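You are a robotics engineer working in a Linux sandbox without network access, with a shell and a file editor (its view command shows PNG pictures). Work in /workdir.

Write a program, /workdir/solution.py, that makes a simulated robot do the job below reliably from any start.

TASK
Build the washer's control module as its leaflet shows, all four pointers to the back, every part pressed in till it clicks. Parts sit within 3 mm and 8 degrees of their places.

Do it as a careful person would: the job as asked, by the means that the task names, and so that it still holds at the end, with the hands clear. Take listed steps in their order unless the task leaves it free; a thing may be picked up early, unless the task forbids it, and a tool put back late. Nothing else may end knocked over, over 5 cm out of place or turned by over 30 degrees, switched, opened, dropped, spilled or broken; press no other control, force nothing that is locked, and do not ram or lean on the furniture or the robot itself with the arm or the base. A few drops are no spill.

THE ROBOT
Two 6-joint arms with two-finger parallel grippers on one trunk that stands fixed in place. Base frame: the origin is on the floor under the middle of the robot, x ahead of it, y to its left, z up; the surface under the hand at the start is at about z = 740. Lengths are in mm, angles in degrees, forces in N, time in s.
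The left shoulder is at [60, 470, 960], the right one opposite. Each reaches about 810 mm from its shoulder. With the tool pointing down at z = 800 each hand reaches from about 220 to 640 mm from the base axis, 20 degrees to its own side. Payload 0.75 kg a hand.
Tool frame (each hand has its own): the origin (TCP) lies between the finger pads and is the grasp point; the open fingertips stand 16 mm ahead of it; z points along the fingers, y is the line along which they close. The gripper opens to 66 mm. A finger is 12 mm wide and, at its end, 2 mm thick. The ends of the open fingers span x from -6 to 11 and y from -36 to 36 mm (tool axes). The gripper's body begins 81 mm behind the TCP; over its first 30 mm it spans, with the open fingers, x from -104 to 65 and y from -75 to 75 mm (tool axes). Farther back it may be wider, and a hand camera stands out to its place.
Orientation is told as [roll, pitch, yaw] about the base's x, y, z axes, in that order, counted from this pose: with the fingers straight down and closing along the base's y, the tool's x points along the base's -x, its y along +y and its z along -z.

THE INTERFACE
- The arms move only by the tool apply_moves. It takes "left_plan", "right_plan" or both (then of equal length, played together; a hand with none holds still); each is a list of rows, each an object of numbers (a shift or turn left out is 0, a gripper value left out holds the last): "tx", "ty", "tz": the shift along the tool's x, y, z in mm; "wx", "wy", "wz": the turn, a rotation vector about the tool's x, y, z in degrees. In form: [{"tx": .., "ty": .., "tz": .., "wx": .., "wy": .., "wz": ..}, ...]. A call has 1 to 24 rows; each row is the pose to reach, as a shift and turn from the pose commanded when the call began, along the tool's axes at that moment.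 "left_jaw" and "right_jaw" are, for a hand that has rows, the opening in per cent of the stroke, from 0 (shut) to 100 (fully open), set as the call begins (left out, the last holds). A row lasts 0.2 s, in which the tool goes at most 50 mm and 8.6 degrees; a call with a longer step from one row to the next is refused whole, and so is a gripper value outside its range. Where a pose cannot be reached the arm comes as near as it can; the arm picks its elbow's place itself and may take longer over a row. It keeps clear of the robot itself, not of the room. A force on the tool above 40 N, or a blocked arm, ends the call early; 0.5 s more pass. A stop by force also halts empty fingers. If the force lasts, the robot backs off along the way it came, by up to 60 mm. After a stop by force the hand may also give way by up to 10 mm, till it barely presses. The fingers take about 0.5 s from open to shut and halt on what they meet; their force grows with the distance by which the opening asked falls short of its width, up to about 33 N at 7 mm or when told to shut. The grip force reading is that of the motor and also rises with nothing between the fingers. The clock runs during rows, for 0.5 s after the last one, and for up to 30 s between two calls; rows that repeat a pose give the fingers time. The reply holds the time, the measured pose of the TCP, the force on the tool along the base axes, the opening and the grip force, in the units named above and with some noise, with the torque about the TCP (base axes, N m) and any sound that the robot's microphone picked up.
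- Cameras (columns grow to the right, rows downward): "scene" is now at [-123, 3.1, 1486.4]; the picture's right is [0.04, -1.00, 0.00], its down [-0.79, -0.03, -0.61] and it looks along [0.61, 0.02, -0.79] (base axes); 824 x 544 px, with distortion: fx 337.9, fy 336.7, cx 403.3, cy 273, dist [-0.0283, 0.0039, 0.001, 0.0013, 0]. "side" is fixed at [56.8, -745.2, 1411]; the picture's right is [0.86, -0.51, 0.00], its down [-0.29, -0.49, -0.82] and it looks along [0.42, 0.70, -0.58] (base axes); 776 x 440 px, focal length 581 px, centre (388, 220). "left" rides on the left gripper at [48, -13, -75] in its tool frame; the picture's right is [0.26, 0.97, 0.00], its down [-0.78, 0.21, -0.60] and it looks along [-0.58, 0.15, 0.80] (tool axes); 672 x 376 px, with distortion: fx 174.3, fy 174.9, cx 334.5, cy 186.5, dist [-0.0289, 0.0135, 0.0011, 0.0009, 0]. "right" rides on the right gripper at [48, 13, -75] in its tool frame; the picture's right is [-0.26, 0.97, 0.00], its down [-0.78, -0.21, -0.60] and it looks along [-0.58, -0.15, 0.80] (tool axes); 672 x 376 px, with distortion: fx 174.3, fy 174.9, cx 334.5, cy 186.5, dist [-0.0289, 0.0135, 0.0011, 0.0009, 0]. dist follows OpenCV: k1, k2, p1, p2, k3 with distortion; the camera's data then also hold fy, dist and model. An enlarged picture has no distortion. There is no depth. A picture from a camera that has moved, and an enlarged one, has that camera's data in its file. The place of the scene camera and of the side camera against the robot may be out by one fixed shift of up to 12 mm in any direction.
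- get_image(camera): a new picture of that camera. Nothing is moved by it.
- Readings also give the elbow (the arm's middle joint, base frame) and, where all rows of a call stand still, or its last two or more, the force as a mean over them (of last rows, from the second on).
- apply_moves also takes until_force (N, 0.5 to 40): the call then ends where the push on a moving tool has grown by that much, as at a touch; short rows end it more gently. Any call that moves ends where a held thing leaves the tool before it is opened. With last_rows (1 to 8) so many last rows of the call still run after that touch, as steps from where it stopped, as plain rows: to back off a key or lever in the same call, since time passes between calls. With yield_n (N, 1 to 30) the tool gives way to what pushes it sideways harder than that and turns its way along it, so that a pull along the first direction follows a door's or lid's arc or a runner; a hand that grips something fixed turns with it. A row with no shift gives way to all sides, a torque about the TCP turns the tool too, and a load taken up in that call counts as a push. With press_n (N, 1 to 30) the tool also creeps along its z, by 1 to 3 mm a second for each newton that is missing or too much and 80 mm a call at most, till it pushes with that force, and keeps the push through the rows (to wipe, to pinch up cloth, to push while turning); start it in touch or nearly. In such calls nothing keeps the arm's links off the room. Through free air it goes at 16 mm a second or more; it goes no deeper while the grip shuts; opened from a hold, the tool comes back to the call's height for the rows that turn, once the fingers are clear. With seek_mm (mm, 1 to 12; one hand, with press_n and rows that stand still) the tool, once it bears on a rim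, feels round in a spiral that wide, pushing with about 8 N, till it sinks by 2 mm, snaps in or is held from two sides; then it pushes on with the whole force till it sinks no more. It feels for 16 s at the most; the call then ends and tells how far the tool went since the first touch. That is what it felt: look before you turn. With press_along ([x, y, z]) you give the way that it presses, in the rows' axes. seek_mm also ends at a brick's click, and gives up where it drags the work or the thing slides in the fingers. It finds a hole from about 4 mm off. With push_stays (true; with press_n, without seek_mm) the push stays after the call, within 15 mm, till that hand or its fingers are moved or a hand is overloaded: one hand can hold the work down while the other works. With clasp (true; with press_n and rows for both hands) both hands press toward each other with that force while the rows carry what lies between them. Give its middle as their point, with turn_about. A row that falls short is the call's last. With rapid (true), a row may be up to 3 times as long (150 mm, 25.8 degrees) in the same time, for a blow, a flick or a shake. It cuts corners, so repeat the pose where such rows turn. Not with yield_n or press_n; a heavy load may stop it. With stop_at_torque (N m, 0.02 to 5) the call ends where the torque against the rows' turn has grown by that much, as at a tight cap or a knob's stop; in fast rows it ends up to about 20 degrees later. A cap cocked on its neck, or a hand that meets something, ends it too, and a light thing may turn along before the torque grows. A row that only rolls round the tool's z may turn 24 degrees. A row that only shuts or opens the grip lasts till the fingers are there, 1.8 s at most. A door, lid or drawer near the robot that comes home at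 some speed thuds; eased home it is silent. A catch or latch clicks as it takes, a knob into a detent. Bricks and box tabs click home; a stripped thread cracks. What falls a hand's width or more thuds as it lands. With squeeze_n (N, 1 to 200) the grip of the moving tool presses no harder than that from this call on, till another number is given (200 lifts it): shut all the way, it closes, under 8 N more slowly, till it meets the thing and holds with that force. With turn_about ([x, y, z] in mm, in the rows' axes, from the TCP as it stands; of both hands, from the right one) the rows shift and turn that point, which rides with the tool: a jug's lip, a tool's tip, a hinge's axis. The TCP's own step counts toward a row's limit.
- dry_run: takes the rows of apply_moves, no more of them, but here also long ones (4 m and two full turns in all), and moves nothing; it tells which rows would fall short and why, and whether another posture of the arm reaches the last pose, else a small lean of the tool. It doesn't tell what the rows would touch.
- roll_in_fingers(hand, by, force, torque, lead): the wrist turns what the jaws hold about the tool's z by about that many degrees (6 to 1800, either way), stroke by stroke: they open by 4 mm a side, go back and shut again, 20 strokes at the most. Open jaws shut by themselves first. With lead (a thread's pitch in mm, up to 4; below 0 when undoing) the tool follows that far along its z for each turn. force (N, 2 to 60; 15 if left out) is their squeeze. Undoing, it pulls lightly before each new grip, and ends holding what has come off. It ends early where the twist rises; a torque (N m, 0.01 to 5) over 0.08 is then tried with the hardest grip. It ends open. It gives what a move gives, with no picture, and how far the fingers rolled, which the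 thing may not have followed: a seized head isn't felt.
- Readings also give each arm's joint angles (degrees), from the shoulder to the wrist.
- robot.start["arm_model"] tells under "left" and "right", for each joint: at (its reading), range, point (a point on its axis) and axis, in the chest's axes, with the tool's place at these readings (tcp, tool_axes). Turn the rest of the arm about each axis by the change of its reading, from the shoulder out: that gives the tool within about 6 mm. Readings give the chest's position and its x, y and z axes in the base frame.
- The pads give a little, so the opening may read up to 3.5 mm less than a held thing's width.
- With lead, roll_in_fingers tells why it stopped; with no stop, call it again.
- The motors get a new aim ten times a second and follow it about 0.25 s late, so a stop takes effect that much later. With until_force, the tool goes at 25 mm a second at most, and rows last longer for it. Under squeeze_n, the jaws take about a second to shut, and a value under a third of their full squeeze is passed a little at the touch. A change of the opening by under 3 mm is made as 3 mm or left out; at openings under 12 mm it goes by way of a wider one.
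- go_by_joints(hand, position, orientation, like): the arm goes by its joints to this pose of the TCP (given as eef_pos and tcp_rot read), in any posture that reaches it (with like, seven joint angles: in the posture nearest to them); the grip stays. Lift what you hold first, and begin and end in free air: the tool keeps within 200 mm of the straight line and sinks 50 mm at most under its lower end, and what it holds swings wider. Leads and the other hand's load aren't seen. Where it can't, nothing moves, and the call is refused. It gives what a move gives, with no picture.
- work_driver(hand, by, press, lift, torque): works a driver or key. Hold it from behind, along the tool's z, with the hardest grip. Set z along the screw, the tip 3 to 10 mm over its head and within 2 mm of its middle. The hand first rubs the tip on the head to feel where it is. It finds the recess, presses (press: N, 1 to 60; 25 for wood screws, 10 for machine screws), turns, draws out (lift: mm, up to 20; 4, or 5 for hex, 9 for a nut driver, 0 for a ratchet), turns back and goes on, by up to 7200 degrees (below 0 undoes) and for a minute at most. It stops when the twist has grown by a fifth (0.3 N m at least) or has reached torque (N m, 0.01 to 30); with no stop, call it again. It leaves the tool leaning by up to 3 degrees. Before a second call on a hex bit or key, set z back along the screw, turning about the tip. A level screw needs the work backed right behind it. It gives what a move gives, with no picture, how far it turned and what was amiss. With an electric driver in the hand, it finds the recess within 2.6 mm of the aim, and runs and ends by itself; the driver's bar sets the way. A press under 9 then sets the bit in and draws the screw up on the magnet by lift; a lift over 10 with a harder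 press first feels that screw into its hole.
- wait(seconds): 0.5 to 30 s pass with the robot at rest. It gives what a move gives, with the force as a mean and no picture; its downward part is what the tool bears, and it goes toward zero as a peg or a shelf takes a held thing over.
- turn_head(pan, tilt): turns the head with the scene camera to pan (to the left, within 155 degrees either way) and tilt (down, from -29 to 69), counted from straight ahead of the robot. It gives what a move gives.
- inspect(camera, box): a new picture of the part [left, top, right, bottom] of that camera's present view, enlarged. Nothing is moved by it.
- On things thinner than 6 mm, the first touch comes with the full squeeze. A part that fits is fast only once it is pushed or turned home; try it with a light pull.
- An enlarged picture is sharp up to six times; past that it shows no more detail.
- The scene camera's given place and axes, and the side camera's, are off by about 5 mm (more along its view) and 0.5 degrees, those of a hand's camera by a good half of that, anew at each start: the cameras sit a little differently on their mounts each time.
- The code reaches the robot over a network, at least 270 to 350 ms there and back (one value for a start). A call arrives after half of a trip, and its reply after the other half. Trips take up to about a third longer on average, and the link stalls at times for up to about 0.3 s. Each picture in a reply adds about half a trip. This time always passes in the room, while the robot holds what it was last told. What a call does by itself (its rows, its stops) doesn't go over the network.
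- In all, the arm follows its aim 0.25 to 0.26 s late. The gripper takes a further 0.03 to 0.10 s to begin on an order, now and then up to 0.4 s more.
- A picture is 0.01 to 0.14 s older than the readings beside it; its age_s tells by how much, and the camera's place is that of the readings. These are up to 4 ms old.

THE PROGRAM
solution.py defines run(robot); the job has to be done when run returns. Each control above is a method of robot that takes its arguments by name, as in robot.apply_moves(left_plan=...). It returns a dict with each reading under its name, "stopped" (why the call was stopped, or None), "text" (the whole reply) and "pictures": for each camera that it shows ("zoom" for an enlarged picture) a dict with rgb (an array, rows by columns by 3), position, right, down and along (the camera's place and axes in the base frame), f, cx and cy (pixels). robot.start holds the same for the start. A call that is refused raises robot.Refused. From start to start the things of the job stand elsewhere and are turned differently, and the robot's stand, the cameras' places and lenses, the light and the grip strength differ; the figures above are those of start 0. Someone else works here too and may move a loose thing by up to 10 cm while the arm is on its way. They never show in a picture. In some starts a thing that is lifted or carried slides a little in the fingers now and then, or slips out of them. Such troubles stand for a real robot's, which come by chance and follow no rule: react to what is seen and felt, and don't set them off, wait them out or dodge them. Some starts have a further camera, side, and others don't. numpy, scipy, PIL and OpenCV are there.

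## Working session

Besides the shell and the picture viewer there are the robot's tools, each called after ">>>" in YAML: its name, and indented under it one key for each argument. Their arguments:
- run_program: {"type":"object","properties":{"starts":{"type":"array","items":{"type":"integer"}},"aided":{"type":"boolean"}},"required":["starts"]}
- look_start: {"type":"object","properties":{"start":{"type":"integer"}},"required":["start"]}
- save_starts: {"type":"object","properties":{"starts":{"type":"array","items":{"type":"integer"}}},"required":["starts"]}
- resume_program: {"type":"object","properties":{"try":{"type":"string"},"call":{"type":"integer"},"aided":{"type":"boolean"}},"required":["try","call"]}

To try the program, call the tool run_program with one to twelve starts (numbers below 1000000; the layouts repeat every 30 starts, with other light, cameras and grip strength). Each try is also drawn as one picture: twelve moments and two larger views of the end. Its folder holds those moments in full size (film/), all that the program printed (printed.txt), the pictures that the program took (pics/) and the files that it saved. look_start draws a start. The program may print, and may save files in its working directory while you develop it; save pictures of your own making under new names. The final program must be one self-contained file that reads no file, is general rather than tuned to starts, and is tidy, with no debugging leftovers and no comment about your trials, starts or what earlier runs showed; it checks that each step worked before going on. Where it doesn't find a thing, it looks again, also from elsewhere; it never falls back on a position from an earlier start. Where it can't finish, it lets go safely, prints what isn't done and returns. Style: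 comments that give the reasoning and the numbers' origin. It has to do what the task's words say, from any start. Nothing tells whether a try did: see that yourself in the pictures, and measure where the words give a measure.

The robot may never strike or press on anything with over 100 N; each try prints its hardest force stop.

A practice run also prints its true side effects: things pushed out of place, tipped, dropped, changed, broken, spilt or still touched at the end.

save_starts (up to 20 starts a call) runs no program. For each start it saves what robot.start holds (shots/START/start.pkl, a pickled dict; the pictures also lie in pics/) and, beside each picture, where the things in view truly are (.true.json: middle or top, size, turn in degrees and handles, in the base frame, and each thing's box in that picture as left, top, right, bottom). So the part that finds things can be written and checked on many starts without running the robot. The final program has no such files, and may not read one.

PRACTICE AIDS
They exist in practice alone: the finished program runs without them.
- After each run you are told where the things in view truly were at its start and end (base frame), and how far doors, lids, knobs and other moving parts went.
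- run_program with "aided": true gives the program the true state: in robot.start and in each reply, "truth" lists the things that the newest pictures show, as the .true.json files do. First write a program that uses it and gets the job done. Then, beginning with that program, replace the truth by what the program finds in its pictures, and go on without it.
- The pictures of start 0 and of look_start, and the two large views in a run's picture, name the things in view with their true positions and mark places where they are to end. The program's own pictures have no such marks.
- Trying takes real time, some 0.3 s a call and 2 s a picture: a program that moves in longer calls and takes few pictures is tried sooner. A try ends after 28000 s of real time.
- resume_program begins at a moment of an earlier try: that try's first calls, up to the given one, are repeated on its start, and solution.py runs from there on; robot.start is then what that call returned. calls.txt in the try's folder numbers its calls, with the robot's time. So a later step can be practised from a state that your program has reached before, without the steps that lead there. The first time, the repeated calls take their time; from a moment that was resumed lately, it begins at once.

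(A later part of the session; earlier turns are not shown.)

View /workdir/tmp/m.png

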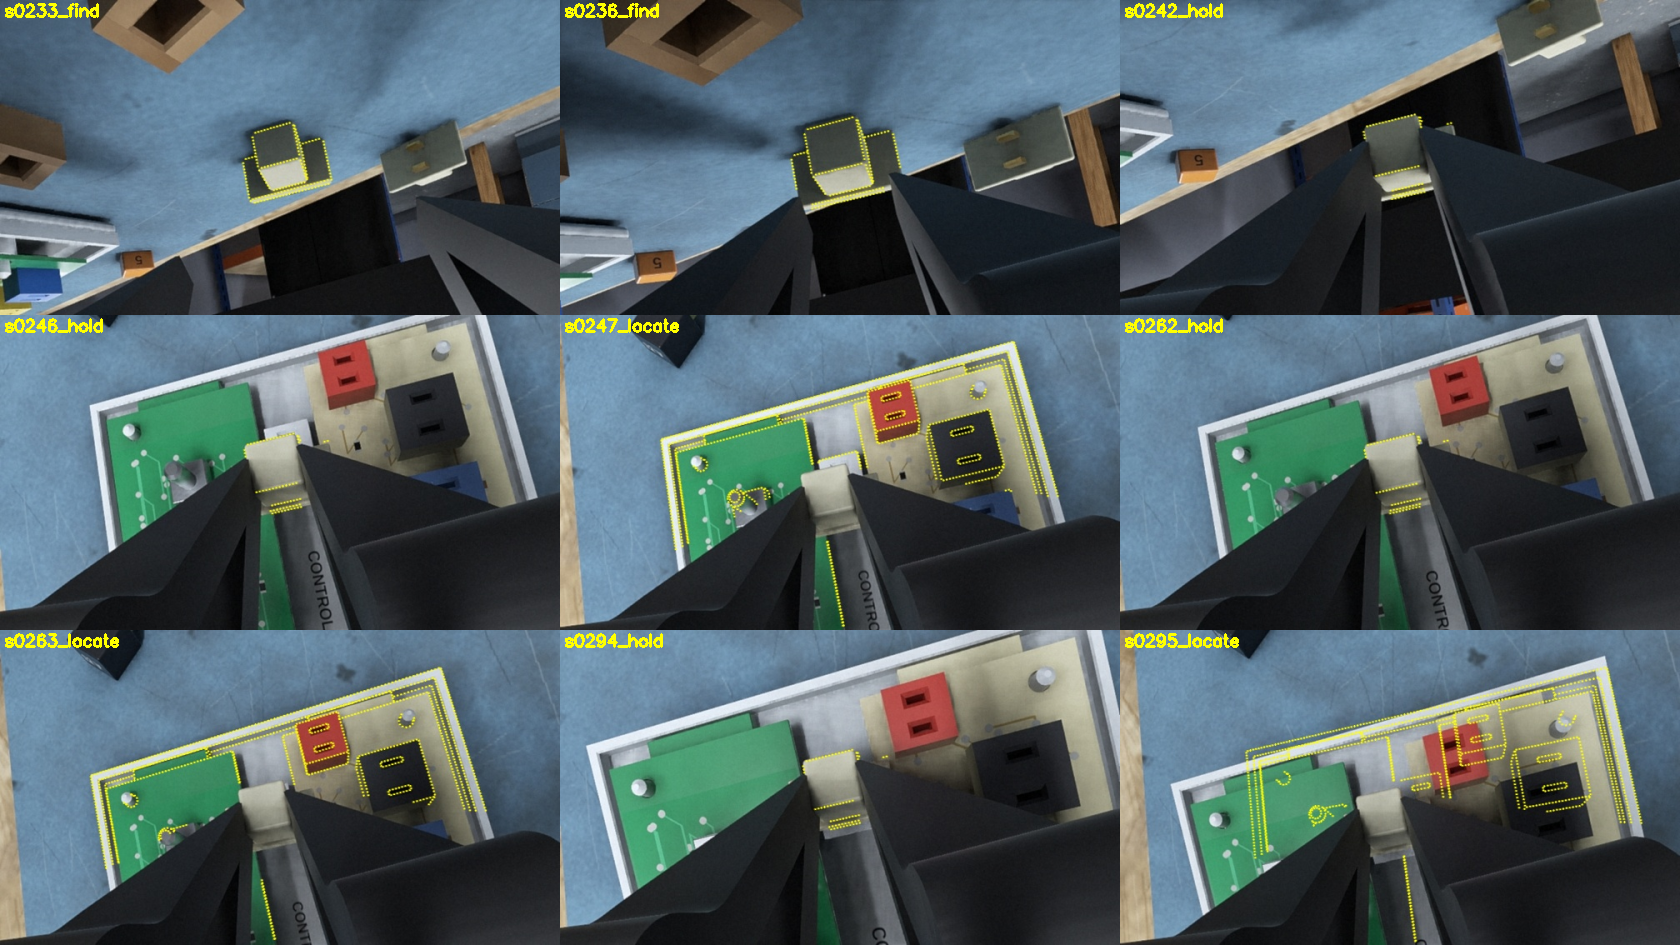

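```bash
cd /workdir; awk '/PLACE\[547 /,/SURVEY 1061/' runs/027_start9/log.txt | grep -v "shot\|follow \|settle\|  dip \|sink 4" | cut -c1-150
```

```text
PLACE[547 1143s cpu 107] clip (0.0, -62.0, 16.1)
  PLAN[547 1143s] held clip right 2.3 at [-194. -558.  239.] lean 2>40 close X tip [ 0.3 -1.8  5.3] -> housing [-107.  -99.   16.]
    hold 0.67 [ 0.05 -0.04  0.02 -0.45 -0.03 -0.16] | 0.92 [-0.05 -1.11  0.23 -4.12  0.15  0.42] open 10.7
    locate housing 0.93 [ 1.13 -0.34 -1.14 -0.68  0.02 -0.16]
    try (0, 0) [-1.3  -0.8  11.63] F [ 0. -2.  0.]
      sink 7 [-0.16 -0.81  9.84] F [-2.  0.  8.]
    hold 0.86 [ 0.11  0.41  0.14  0.54  0.   -0.  ] | 0.91 [ 0.15  0.62 -1.38  2.83 -0.05 -1.29] open 10.7
    locate housing 0.93 [-0.09  0.34 -1.15 -0.78  0.    0.01]
    try (0, 0) [-0.91 -0.84 11.  ] F [-2. -1.  2.]
      sink 7 [-0.27 -0.85  9.52] F [-2. -1.  7.]
    try (0, 1.3) [-1.16 -1.11 10.83] F [-3. -3.  2.]
      sink 7 [-0.78 -1.28  9.68] F [-2. -1.  8.]
    try (0, -1.3) [-0.66 -0.93 10.71] F [0. 4. 1.]
      sink 7 [-0.37 -1.03  9.19] F [-2. -1. 11.]
    hold 0.85 [-0.08 -0.25 -0.15 -0.31 -0.   -0.  ] | 0.85 [-0.21  1.06  0.49  3.98  0.17  0.39] open 10.7
    locate housing 0.93 [ 0.33  0.1  -1.08 -0.69 -0.04 -0.04]
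    try (0, 0) [-1.07 -0.98 10.72] F [-2. -2.  2.]
      sink 7 [-0.26 -0.77  9.03] F [-2.  1.  5.]
    try (1.8, 0) [-1.83 -1.52 11.43] F [-1. -0. -1.]
      sink 7 [-0.55 -1.42  9.33] F [-3. -1.  9.]
    try (-1.8, 0) [ 0.26 -1.29 10.57] F [2. 3. 0.]
      sink 7 [-0.21 -1.42  8.7 ] F [-1.  0.  9.]
    hold 0.78 [-0.07  0.31  0.01  0.64 -0.04 -0.02] | 0.88 [-0.22  0.95 -1.14  3.74 -0.74 -1.71] open 10.7
    locate housing 0.92 [-0.31 -0.08 -1.03 -0.72 -0.04  0.03]
    try (0, 0) [-0.97 -0.56 10.62] F [-1.  0. -1.]
      sink 7 [-0.69 -0.58  7.99] F [-2.  0.  7.]
    try (1.5, 2) [-3.2  -3.39 11.  ] F [-0.  1. -0.]
      sink 7 [-3.28 -3.88 11.09] F [-2. -2. 11.]
    try (-1.5, -2) [ 0.91  1.47 10.73] F [1. 0. 0.]
      sink 7 [0.23 0.52 9.06] F [-0.  2.  8.]
    try (-1.5, 2) [-1.35 -0.31  9.52] F [ 1. -3.  4.]
      sink 7 [-0.59 -0.07  8.24] F [-1.  1.  8.]
      press 10 0 [ 0.03 -0.05 -0.53] [ 2. -2. 10.] 0
      press 15 0 [-0.17 -0.16 -1.24] [ 2.  2. 11.] 0
      [688 apply_moves] ['heard: snap']
      press 18 0 [-0.34 -0.42 -3.67] [ 4.  4. 11.] 1
    pressed True [-0.12  0.5   4.05  0.03 -0.97 -1.37]
follows housing 0.94 [-1.24 -0.33 -0.75 -0.82 -0.08  0.17]
forgets clip -1.321066955281352
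SURVEY 700 missing {}
PLACE[700 1412s cpu 113] clip (0.0, 62.0, 16.1)
  PLAN[700 1412s] pick clip right 19.5 at [-234. -218.   -2.] lean 30>55 close X tip [0.  0.  1.5] -> mat [-151. -186.    7.]
    find 1.07 [ 0.01 -0.37  0.08 -0.58 -0.45 -0.23] TRUTH err [0.5 0.5 0.1] tilt 179/180
    find 1.08 [-0.07  0.07 -0.01  0.15 -0.09  0.03] TRUTH err [ 0.4  0.6 -0. ] tilt 179/180
    at [0.08 0.34 0.36] opening 34.0 of 26.0
    hold 0.96 [ 0.02  0.12  0.77 -0.43 -0.    0.03] | 0.96 [ 0.06  0.17  1.44 -0.87 -0.32  0.14] open 24.8
  PLAN[709 1436s] held clip right 23.2 at [-234. -217.   -2.] lean 30>56 close X tip [-0.  -0.2  0.4] -> mat [-165. -180.    7.]
    hold 0.95 [ 0.01  0.16  1.35 -0.15 -0.03 -0.01] | 0.97 [ 0.03  0.17  1.58  1.18 -0.4   0.02] open 24.8
    set down [-2.01 -0.79  0.47 -0.14 -0.    0.13]
  PLAN[718 1457s] pick clip right 13.8 at [-157. -178.    6.] lean 20>20 close X tip [ 0.  0. 10.] -> mat [-151. -186.    7.]
    find 0.84 [ 0.06  0.   -1.1   1.43  0.86  0.06] TRUTH err [-0.3 -0.2  0. ] tilt 94/94
    find 0.81 [-0.05 -0.19  0.18  0.03 -0.07 -0.08] TRUTH err [-0.1 -0.2  0.1] tilt 93/94
    at [-0.09  0.5   0.47] opening 20.0 of 12.0
    hold 0.80 [ 0.18 -0.47  0.19 -0.3  -0.03  0.03] | 0.79 [ 0.21 -0.71  0.39 -0.42 -0.03  0.09] open 10.7
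  PLAN[728 1483s] held clip right 12.4 at [-157. -178.    7.] lean 18>20 close X tip [-0.2 -0.   9.7] -> mat [-151. -186.    7.]
    hold 0.84 [ 0.27 -0.37  0.08 -0.97  0.18 -0.06] | 0.92 [0.28 0.03 0.72 5.42 1.02 0.16] open 10.7
    set down [ 1.56 -1.93  0.55  0.06  0.05 -0.39]
  PLAN[738 1509s] pick clip left 4.6 at [-156. -178.    7.] lean 50>45 close X tip [ 0.  0. 12.] -> housing [-109.   25.   16.]
    find 0.74 [-0.75  0.2  -0.87  1.07 -0.85  0.21] TRUTH err [-0.9  0.  -0.2] tilt 94/94
    find 0.77 [-0.18 -0.58  0.98  0.52 -0.72 -0.55] TRUTH err [-1.7  0.5  0.2] tilt 93/94
    at [-0.44 -0.63 -0.56] opening 20.0 of 12.0
    hold 0.92 [-0.   -0.99 -0.11  0.13  0.02 -0.04] | 0.94 [-0.01 -1.26  0.99  0.38  0.04  0.03] open 10.7
  PLAN[750 1539s] held clip left 1.6 at [-158. -179.    7.] lean 48>45 close X tip [-0.   1.6 12. ] -> housing [-109.   25.   16.]
    hold 0.83 [ 0.   -1.01  0.02 -0.18 -0.01  0.04] | 0.86 [ 0.04 -1.29  0.99 -0.08 -0.14  0.75] open 10.7
    locate housing 0.95 [ 0.5  -0.22 -1.08 -0.98 -0.1  -0.05]
    try (0, 0) [-1.09  0.46  9.09] F [ 2.  0. -1.]
      sink 7 [-0.89  0.33  8.41] F [-3.  1. 11.]
    hold 0.84 [ 0.   -0.83  0.03  0.03 -0.01  0.03] | 0.90 [ 0.03 -1.23  1.37  0.45 -0.13  0.75] open 10.7
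    locate housing 0.94 [ 0.73 -0.77 -0.19 -1.1  -0.22  0.07]
    try (0, 0) [-1.19  0.57  9.89] F [-3.  2.  0.]
      sink 7 [-1.3   0.54  8.61] F [-2.  2. 10.]
    try (0, 1.3) [-0.79 -0.95  9.5 ] F [ 0. -0. -1.]
      sink 7 [-0.31 -1.04  7.47] F [-4.  3.  9.]
    try (0, -1.3) [-0.57  2.01  9.46] F [ 1. -0. -2.]
      sink 7 [-1.36  2.54  8.76] F [-1. -1.  8.]
    hold 0.82 [ 0.   -1.17  0.11 -1.09 -0.    0.01] | 0.87 [ 0.01 -1.38  0.91 -0.83 -0.05  0.38] open 10.7
    locate housing 0.94 [-0.71  0.67 -1.03 -0.92 -0.08 -0.05]
    try (0, 0) [-0.91  0.28  9.35] F [-0. -1. -0.]
      sink 7 [-1.47  0.32  8.46] F [-1.  2. 10.]
    try (1.8, 0) [-2.91  0.64 10.04] F [-2. -0. -0.]
      sink 7 [-3.07  0.62  9.57] F [ 1. -0.  7.]
    try (-1.8, 0) [0.68 0.08 9.21] F [ 1.  2. -2.]
      sink 7 [ 0.54 -0.11  8.02] F [-2.  0.  9.]
    hold 0.80 [ 0.   -0.82  0.06 -0.02 -0.01  0.02] | 0.91 [ 0.03 -1.27  1.6   0.34 -0.1   0.66] open 10.7
    locate housing 0.93 [ 0.53 -0.63  0.1  -1.11 -0.16  0.07]
    try (0, 0) [-0.98  0.87  9.8 ] F [ 1. -0. -0.]
      sink 7 [-1.47  1.22  9.81] F [-2.  2.  9.]
    try (1.5, 2) [-2.53 -1.69  9.87] F [-1.  0.  0.]
      sink 7 [-3.44 -0.81  9.89] F [-1.  3. 10.]
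    try (-1.5, -2) [0.36 3.47 9.67] F [-0.  0.  2.]
      sink 7 [1.1  4.98 7.52] F [ 0. -3.  6.]
    try (-1.5, 2) [ 1.4  -0.73 10.42] F [ 0. -3.  0.]
      sink 7 [ 1.21 -0.48  8.59] F [-0.  2.  9.]
    try (1.5, -2) [-0.44  2.15  8.31] F [-2.  0. -4.]
      sink 7 [-0.33  1.89  8.13] F [-2.  1.  9.]
TROUBLE the clip does not go into its seat
follows housing 0.94 [-0.99  0.9  -0.7  -0.81 -0.07 -0.03]
SURVEY 890 missing {}
   doubtful clip 0.77 [-192.  519.  235.] TRUTH err [-3.5 -0.3  2.7] tilt 44/50
follows housing 0.94 [-0.01  0.   -0.69 -0.81 -0.07  0.  ]
SURVEY 896 missing {}
   doubtful clip 0.77 [-192.  519.  235.] TRUTH err [-4.5 -0.3  2.7] tilt 44/50
PLACE[896 1780s cpu 125] clip (0.0, 62.0, 16.1)
  PLAN[896 1780s] held clip left 2.6 at [-192.  519.  235.] lean 1>45 close X tip [ 0.   1.9 10.3] -> housing [-109.   25.   16.]
    hold 0.70 [-0.    0.04 -0.3   0.36  0.01 -0.03] | 0.89 [-0.05 -1.23  0.72 -2.75  0.19 -0.35] open 10.7
  PLAN[898 1794s] held clip left 13.5 at [-192.  519.  235.] lean 3>47 close X tip [0.  2.6 9.7] -> tray [-114.  315.    9.]
    hold 0.92 [-0.    0.02 -0.19 -0.47  0.01 -0.  ] | 0.93 [ 0.03  0.21 -1.09 -1.25 -0.06  0.31] open 10.7
    locate tray 0.97 [ 0.36 -1.58 -0.07 -0.04 -0.04  0.06]
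    try (0, 0) [-3.5   0.2  12.27] F [-0. -0.  7.]
      sink 7 [-4.29  0.15 12.1 ] F [-2.  3. 12.]
    hold 0.93 [ 0.    0.05 -0.14 -0.26 -0.    0.01] | 0.99 [ 0.03  0.17 -0.79 -0.85 -0.11  0.26] open 10.7
    locate tray 0.97 [ 0.3  -1.65 -0.13 -0.12 -0.01  0.04]
    try (0, 0) [-4.39  0.31 12.46] F [-2.  0.  6.]
      sink 7 [-4.99  0.01 12.47] F [-2.  2. 12.]
    try (0, 1.3) [-3.94 -0.98 12.36] F [ 0. -1.  8.]
      sink 7 [-4.63 -0.62 12.5 ] F [-4. -0. 11.]
    try (0, -1.3) [-4.52  0.19 12.36] F [2. 3. 7.]
      sink 7 [-4.97  0.12 12.28] F [-1.  2. 12.]
    hold 0.92 [ 0.    0.12 -0.1  -0.13 -0.    0.01] | 0.95 [ 0.02  0.24 -0.63 -0.57 -0.05  0.27] open 10.7
    locate tray 0.95 [ 0.1  -1.24  0.06 -0.05 -0.07  0.04]
    try (0, 0) [-3.39  0.49 12.22] F [ 0. -1.  4.]
      sink 7 [-3.74  0.62 12.11] F [-1.  1. 12.]
    try (1.8, 0) [-5.33  0.22 12.08] F [ 0. -1.  7.]
      sink 7 [-5.76  0.47 11.81] F [-1.  4. 13.]
    try (-1.8, 0) [-0.04 -0.34  9.17] F [ 2.  0. -1.]
  PLAN[992 1957s] pick clip left 1.7 at [-114.  314.   17.] lean 7>8 close Y tip [ 0.  0. 10.] -> housing [-109.   25.   16.]
    find 0.79 [-0.22  1.1   0.01  0.43  2.13  0.47] TRUTH err [-0.1 -0.4 -0.5] tilt 2/0
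    find 0.79 [-0.02  0.01 -0.02 -0.02  0.31 -0.31] TRUTH err [-0.1 -0.4 -0.7] tilt 3/0
    at [-0.2   0.83 -0.14] opening 19.0 of 11.0
    hold 0.84 [ 0.35  0.34 -0.34  0.14 -0.23 -0.14] | 0.86 [ 0.46  0.39 -0.5   1.01 -0.38 -0.14] open 10.7
  PLAN[1003 1985s] held clip left 0.0 at [-114.  313.   17.] lean 4>7 close Y tip [-0.1 -0.3 10.2] -> housing [-109.   25.   16.]
    hold 0.77 [ 0.26  0.34 -0.32 -0.01  0.65  0.04] | 0.77 [ 0.57  0.52 -1.01  0.63  1.15  0.3 ] open 10.7
    locate housing 0.92 [ 0.47 -0.28 -1.64 -0.98 -0.14 -0.01]
    try (0, 0) [ 0.14 -0.27  8.96] F [-2.  4. -2.]
      sink 7 [-0.68  0.26  4.37] F [ 1. -0.  9.]
      sink 11 [-0.48  0.26  4.07] F [ 1. -1. 14.]
    hold 0.77 [ 0.19  0.26 -0.18  0.02  0.54 -0.01] | 0.77 [ 0.47  0.38 -0.82  0.32  1.07 -0.1 ] open 10.7
    locate housing 0.91 [-0.47  0.43 -1.36 -0.95 -0.15 -0.01]
    try (0, 0) [ 0.86 -0.94  9.38] F [-3.  4. -2.]
      sink 7 [-0.16  0.28  3.2 ] F [0. 0. 8.]
      press 10 0 [ 0.1 -0.  -0.1] [ 3. -3. 13.] 0
      press 15 0 [ 0.11  0.1  -0.29] [ 1. -1. 17.] 0
      press 18 0 [-0.  -0.3 -0.7] [ 2. -3. 18.] 0
      press 18 2 [-0.  -0.3 -1.9] [ 4. -6. 19.] 0
    pressed False [-0.34 -0.21  1.2   0.18  0.33  0.29]
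    punch left lean 0 price 0.0
    locate housing 0.94 [-0.26  0.21 -1.33 -0.9  -0.06 -0.02]
    in seat 0.82 [-0.59 -0.18  1.08 -0.68 -2.93 -0.32]
      touch [-3.06  1.22  1.74] [ 1. -1.  6.]
      press 8 0 [ 0.2  0.1 -0.1] [ 1. -2. 14.] 0
      press 15 0 [ 0.3  0.2 -0.2] [ 2. -1. 18.] 0
      [1051 apply_moves] ['heard: snap']
      press 21 0 [-0.19  0.5  -1.09] [ 4. -5. 21.] 1
follows housing 0.94 [-0.17 -0.01 -0.57 -0.79 -0.06  0.03]
SURVEY 1061 missing {}
```

```bash
cd /workdir; awk '/PLACE\[1061 /,/SURVEY 1282/' runs/027_start9/log.txt | grep -v "shot\|follow \|settle\|sink 4\|forgets" | cut -c1-150; ls runs/027_start9/pics | sed -n 100,106p; sed -n 1255,1272p runs/027_start9/calls.txt | cut -c1-200
```

```text
PLACE[1061 2084s cpu 131] blue relay (6.0, 30.0, 10.5)
  PLAN[1061 2084s] pick blue relay left 3.5 at [-178.  278.    8.] lean 45>45 close Y tip [ 0.  0. 13.] -> main board [-66.  -6.  26.]
    find 0.79 [-0.51  0.67 -1.31 -0.27 -0.85 -0.55] TRUTH err [-1.  -0.3 -0.5] tilt 90/90
    find 0.89 [ 0.11 -0.01  0.22  0.15  0.29 -0.06] TRUTH err [-1.5 -0.6 -0.7] tilt 90/90
    at [ 0.08 -0.2  -0.95] opening 28.0 of 20.0
    hold 0.97 [0.49 0.09 0.92 0.07 0.23 0.17] | 0.98 [0.59 0.1  1.27 0.2  0.29 0.32] open 18.5
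  PLAN[1071 2110s] held blue relay left 3.5 at [-180.  277.    7.] lean 46>45 close Y tip [-1.5 -0.1 12.1] -> main board [-66.  -6.  26.]
    hold 1.00 [ 0.36  0.08  0.54  0.11 -0.11  0.26] | 0.99 [ 0.41  0.12  0.75  0.27 -0.06  0.44] open 18.5
    locate main board 0.95 [ 0.73  0.25 -1.27 -0.91 -0.43  0.19]
    try (0, 0) [0.04 0.96 9.59] F [ 1. -2. -0.]
      dip [0.21 0.26 7.07] F [-1.  3.  3.]
      sink 7 [0.04 0.36 5.29] F [ 0. -1.  8.]
      sink 11 [-0.17  0.38  5.1 ] F [-1.  1. 11.]
    hold 0.99 [0.31 0.08 0.53 0.11 0.02 0.29] | 0.99 [0.36 0.11 0.73 0.25 0.07 0.49] open 18.5
    locate main board 0.94 [-1.23  1.05 -1.22 -0.88 -0.35 -0.03]
    try (0, 0) [-0.94  0.76 10.72] F [-1.  3.  0.]
      dip [0.15 0.36 7.19] F [-2.  4.  2.]
      sink 7 [0.21 0.23 5.18] F [0. 0. 8.]
      sink 11 [-0.09  0.2   4.69] F [ 1. -1. 11.]
    try (0, 1.3) [-0.3  -0.28 11.64] F [ 0. -0. -2.]
      dip [ 0.99 -0.64  7.6 ] F [ 0. -0.  2.]
      sink 7 [ 0.96 -0.84  4.9 ] F [ 1. -2.  7.]
      sink 11 [ 0.85 -0.87  4.61] F [-0. -2. 12.]
    try (0, -1.3) [ 1.05 -0.85  5.23] F [-4.  8. -5.]
      dip [ 0.89 -0.87  5.34] F [-4.  6.  4.]
      sink 7 [ 0.89 -0.98  5.15] F [-2.  4.  9.]
      sink 11 [ 0.77 -1.08  4.95] F [-1.  1. 15.]
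    hold 0.99 [0.3  0.06 0.49 0.1  0.01 0.28] | 0.99 [0.35 0.05 0.68 0.09 0.06 0.53] open 18.5
    locate main board 0.95 [-3.52  3.07 -1.26 -0.82 -0.43  0.08]
    try (0, 0) [-0.22  0.48 10.12] F [ 1. -1. -1.]
      dip [0.81 0.28 7.29] F [-1.  4.  4.]
      sink 7 [0.23 0.3  5.41] F [ 2. -1.  5.]
      sink 11 [-0.03  0.05  4.8 ] F [ 1. -2. 11.]
    try (1.8, 0) [ 0.52 -0.53  5.37] F [-4.  2. -4.]
      dip [ 0.37 -0.55  5.48] F [-3.  7.  4.]
      sink 7 [ 0.05 -0.6   5.08] F [-0. -3. 12.]
      sink 11 [ 0.19 -0.74  4.91] F [-1.  1. 13.]
    try (-1.8, 0) [ 2.23  1.2  10.67] F [-1.  0. -2.]
      dip [2.76 0.24 7.45] F [-2.  6.  6.]
      sink 7 [2.6  0.2  7.47] F [-1.  2.  9.]
    hold 0.98 [ 0.35  0.08  0.54  0.12 -0.12  0.31] | 0.97 [ 0.41  0.09  0.74  0.17 -0.07  0.58] open 18.5
    locate main board 0.96 [-2.12  2.12 -0.89 -0.84 -0.49 -0.03]
    try (0, 0) [-0.06  0.91 10.21] F [ 1. -1. -1.]
      dip [1.13 0.24 6.47] F [-2.  1.  2.]
      sink 7 [0.48 0.04 5.27] F [ 1. -1.  8.]
      sink 11 [ 0.28 -0.05  4.88] F [ 0. -0. 13.]
      press 10 0 [ 0.1 -0.  -0.1] [-0. -1. 10.] 0
      press 15 0 [ 0.2   0.01 -0.31] [ 1.  0. 15.] 0
      press 18 0 [ 0.4   0.01 -0.61] [ 3. -5. 17.] 0
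      press 18 2 [ 0.2  -0.38 -1.94] [ 4. -8. 17.] 0
    pressed False [ 0.23  0.34  2.87 -1.07 -0.06  0.11]
    punch left lean 8 price 0.7
    locate main board 0.89 [-0.38  0.35 -1.68 -0.66 -0.25 -0.17]
    in seat 0.97 [0.12 0.66 2.66 0.23 1.27 0.53]
      touch [-0.87 -0.13  3.86] [-1.  1.  6.]
      press 8 0 [ 0.09  0.1  -0.21] [ 1. -1. 13.] 0
      press 15 0 [ 0.5   0.11 -0.4 ] [ 2. -0. 18.] 0
      press 21 0 [-0.21  1.69 -2.03] [ 3. -3. 19.] 0
      [1190 apply_moves] ['heard: snap']
      press 26 0 [-0.52  2.49 -3.35] [ 3. -2. 23.] 1
PLACE[1192 2336s cpu 135] blue relay (6.0, -30.0, 10.5)
  PLAN[1192 2336s] pick blue relay left 3.8 at [-164.  243.    8.] lean 37>52 close Y tip [ 0.  0. 13.] -> main board [-71. -59.  26.]
    find 0.97 [-0.19 -3.52 -7.98  0.56 -0.65 -0.31] TRUTH err [ 0.4  0.6 -0.2] tilt 90/90
  PLAN[1195 2343s] pick blue relay left 4.0 at [-171.  249.    7.] lean 38>52 close Y tip [ 0.  0. 16.] -> main board [-71. -59.  26.]
    find 1.06 [-0.4   0.23 -0.41 -0.31 -1.04  0.02] TRUTH err [-0.3  0.5 -1.3] tilt 92/90
    find 1.07 [-0.2  -0.06 -0.14  0.08 -0.76  0.41] TRUTH err [-0.7  0.7 -2. ] tilt 94/90
    at [ 1.16 -0.83 -0.03] opening 24.4 of 20.0
    hold 0.92 [ 0.19 -0.42 -0.03 -0.04 -0.14  0.18] | 0.99 [ 1.38 -0.09  1.   -0.42  3.93 -0.28] open 18.5
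  PLAN[1205 2361s] held blue relay left 1.2 at [-172.  249.    6.] lean 40>53 close Y tip [-0.1  0.4 17.4] -> main board [-71. -59.  26.]
    hold 0.89 [ 1.05 -0.14  0.4   0.04 -0.29  0.04] | 0.93 [ 0.06 -0.5   0.19  0.22  1.38  2.43] open 18.5
    locate main board 0.88 [-0.13  0.32 -1.76 -0.97 -0.17  0.16]
    try (0, 0) [ 0.15  0.73 10.25] F [-1.  5. -1.]
      dip [0.47 0.19 7.35] F [-4.  9.  4.]
      sink 7 [-0.33  0.19  5.67] F [-0.  2.  9.]
      sink 11 [-0.5  0.   4.3] F [ 2. -4. 11.]
      press 10 0 [-0.09 -0.09 -0.02] [-1.  5. 13.] 0
      press 15 0 [-0.09 -0.18 -0.33] [ 1. -1. 15.] 0
      press 18 0 [ 0.11 -0.17 -0.53] [ 3. -6. 18.] 0
      press 18 2 [ 0.11 -0.19 -3.04] [ 3. -9. 17.] 0
    pressed False [-0.41  0.14  1.11 -1.26  0.86 -0.18]
    punch right lean 4 price 0.3
    locate main board 0.89 [ 0.86 -0.33 -1.54 -0.56 -0.24 -0.14]
    in seat 0.92 [ 0.45  0.09  0.96 -1.89  3.54 -0.7 ]
      touch [-2.43 -1.27  2.19] [-2. -2.  8.]
      press 8 0 [ 1.51 -0.33 -0.59] [ 6.  6. 14.] 0
      [1233 apply_moves] ['heard: snap']
      press 15 0 [ 1.21 -0.73 -1.  ] [ 4.  2. 16.] 1
PLACE[1235 2423s cpu 136] black relay (6.0, 58.0, 10.5)
  PLAN[1235 2423s] pick black relay right 4.5 at [-158.  135.    8.] lean 38>52 close Y tip [ 3.  0. 13.] -> main board [-72.  29.  26.]
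    find 0.86 [-0.28  6.81  1.71 -0.12 -0.15 -0.37] TRUTH err [-0.4 -0.2 -0.3] tilt 90/90
  PLAN[1240 2442s] pick black relay left 4.4 at [-164.  139.    7.] lean 37>52 close Y tip [ 3.  0. 13.] -> main board [-72.  29.  26.]
    find 0.86 [ 1.15 -0.19 -1.08  0.2  -1.03  1.68] TRUTH err [ 0.3  0.4 -0.2] tilt 90/90
    find 0.97 [-0.79 -0.07  0.31 -0.16  1.62  0.17] TRUTH err [ 0.2  0.2 -2.2] tilt 88/90
    at [-0.31 -0.54  0.  ] opening 28.0 of 20.0
    hold 0.91 [ 0.29 -0.15  0.24  0.03  0.37  0.06] | 0.94 [ 1.51  0.02 -0.22  0.29 -6.42 -0.45] open 18.5
  PLAN[1253 2475s] held black relay left 11.8 at [-164.  139.    6.] lean 35>52 close Y tip [ 2.6  0.2 13.4] -> tray [-59. 150.  10.]
    hold 0.74 [ 0.49 -0.15  0.3   0.06 -0.1  -0.04] | 0.91 [ 2.55  0.12  0.39  0.38 -5.16 -0.32] open 18.5
    locate tray 0.91 [-6.64  5.54  0.55 -0.03  0.01  0.25]
    try (0, 0) [-1.21  2.13 10.95] F [ 2. -2. -1.]
      dip [0.44 0.42 5.58] F [-1.  1.  2.]
  PLAN[1270 2509s] pick black relay left 0.2 at [-66. 155.  20.] lean 7>8 close X tip [ 0.  0. 10.] -> main board [-72.  29.  26.]
    find 0.28 [   1.01   -1.26   19.39    0.41 -179.23   -0.84] TRUTH err [-0.   0.5  7.6] tilt 179/0
TROUBLE a black relay is not where it was
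follows housing 0.92 [-0.98 -0.1  -0.68 -0.77 -0.05 -0.05]
SURVEY 1282 missing {}
1128_zoom.png
112_zoom.json
112_zoom.png
1131_zoom.json
1131_zoom.png
1135_zoom.json
1135_zoom.png
1255 2483.3 s apply_moves
1256 2483.7 s inspect
1257 2484.3 s inspect
1258 2487.1 s apply_moves
1259 2489.2 s apply_moves
1260 2490.9 s apply_moves
1261 2492.7 s apply_moves
1262 2494.3 s apply_moves
1263 2496.0 s apply_moves
1264 2497.7 s apply_moves
1265 2499.4 s apply_moves
1266 2501.3 s apply_moves
1267 2503.2 s apply_moves
1268 2504.5 s apply_moves
1269 2505.9 s apply_moves
1270 2508.6 s apply_moves
1271 2514.5 s apply_moves
1272 2516.2 s apply_moves
```

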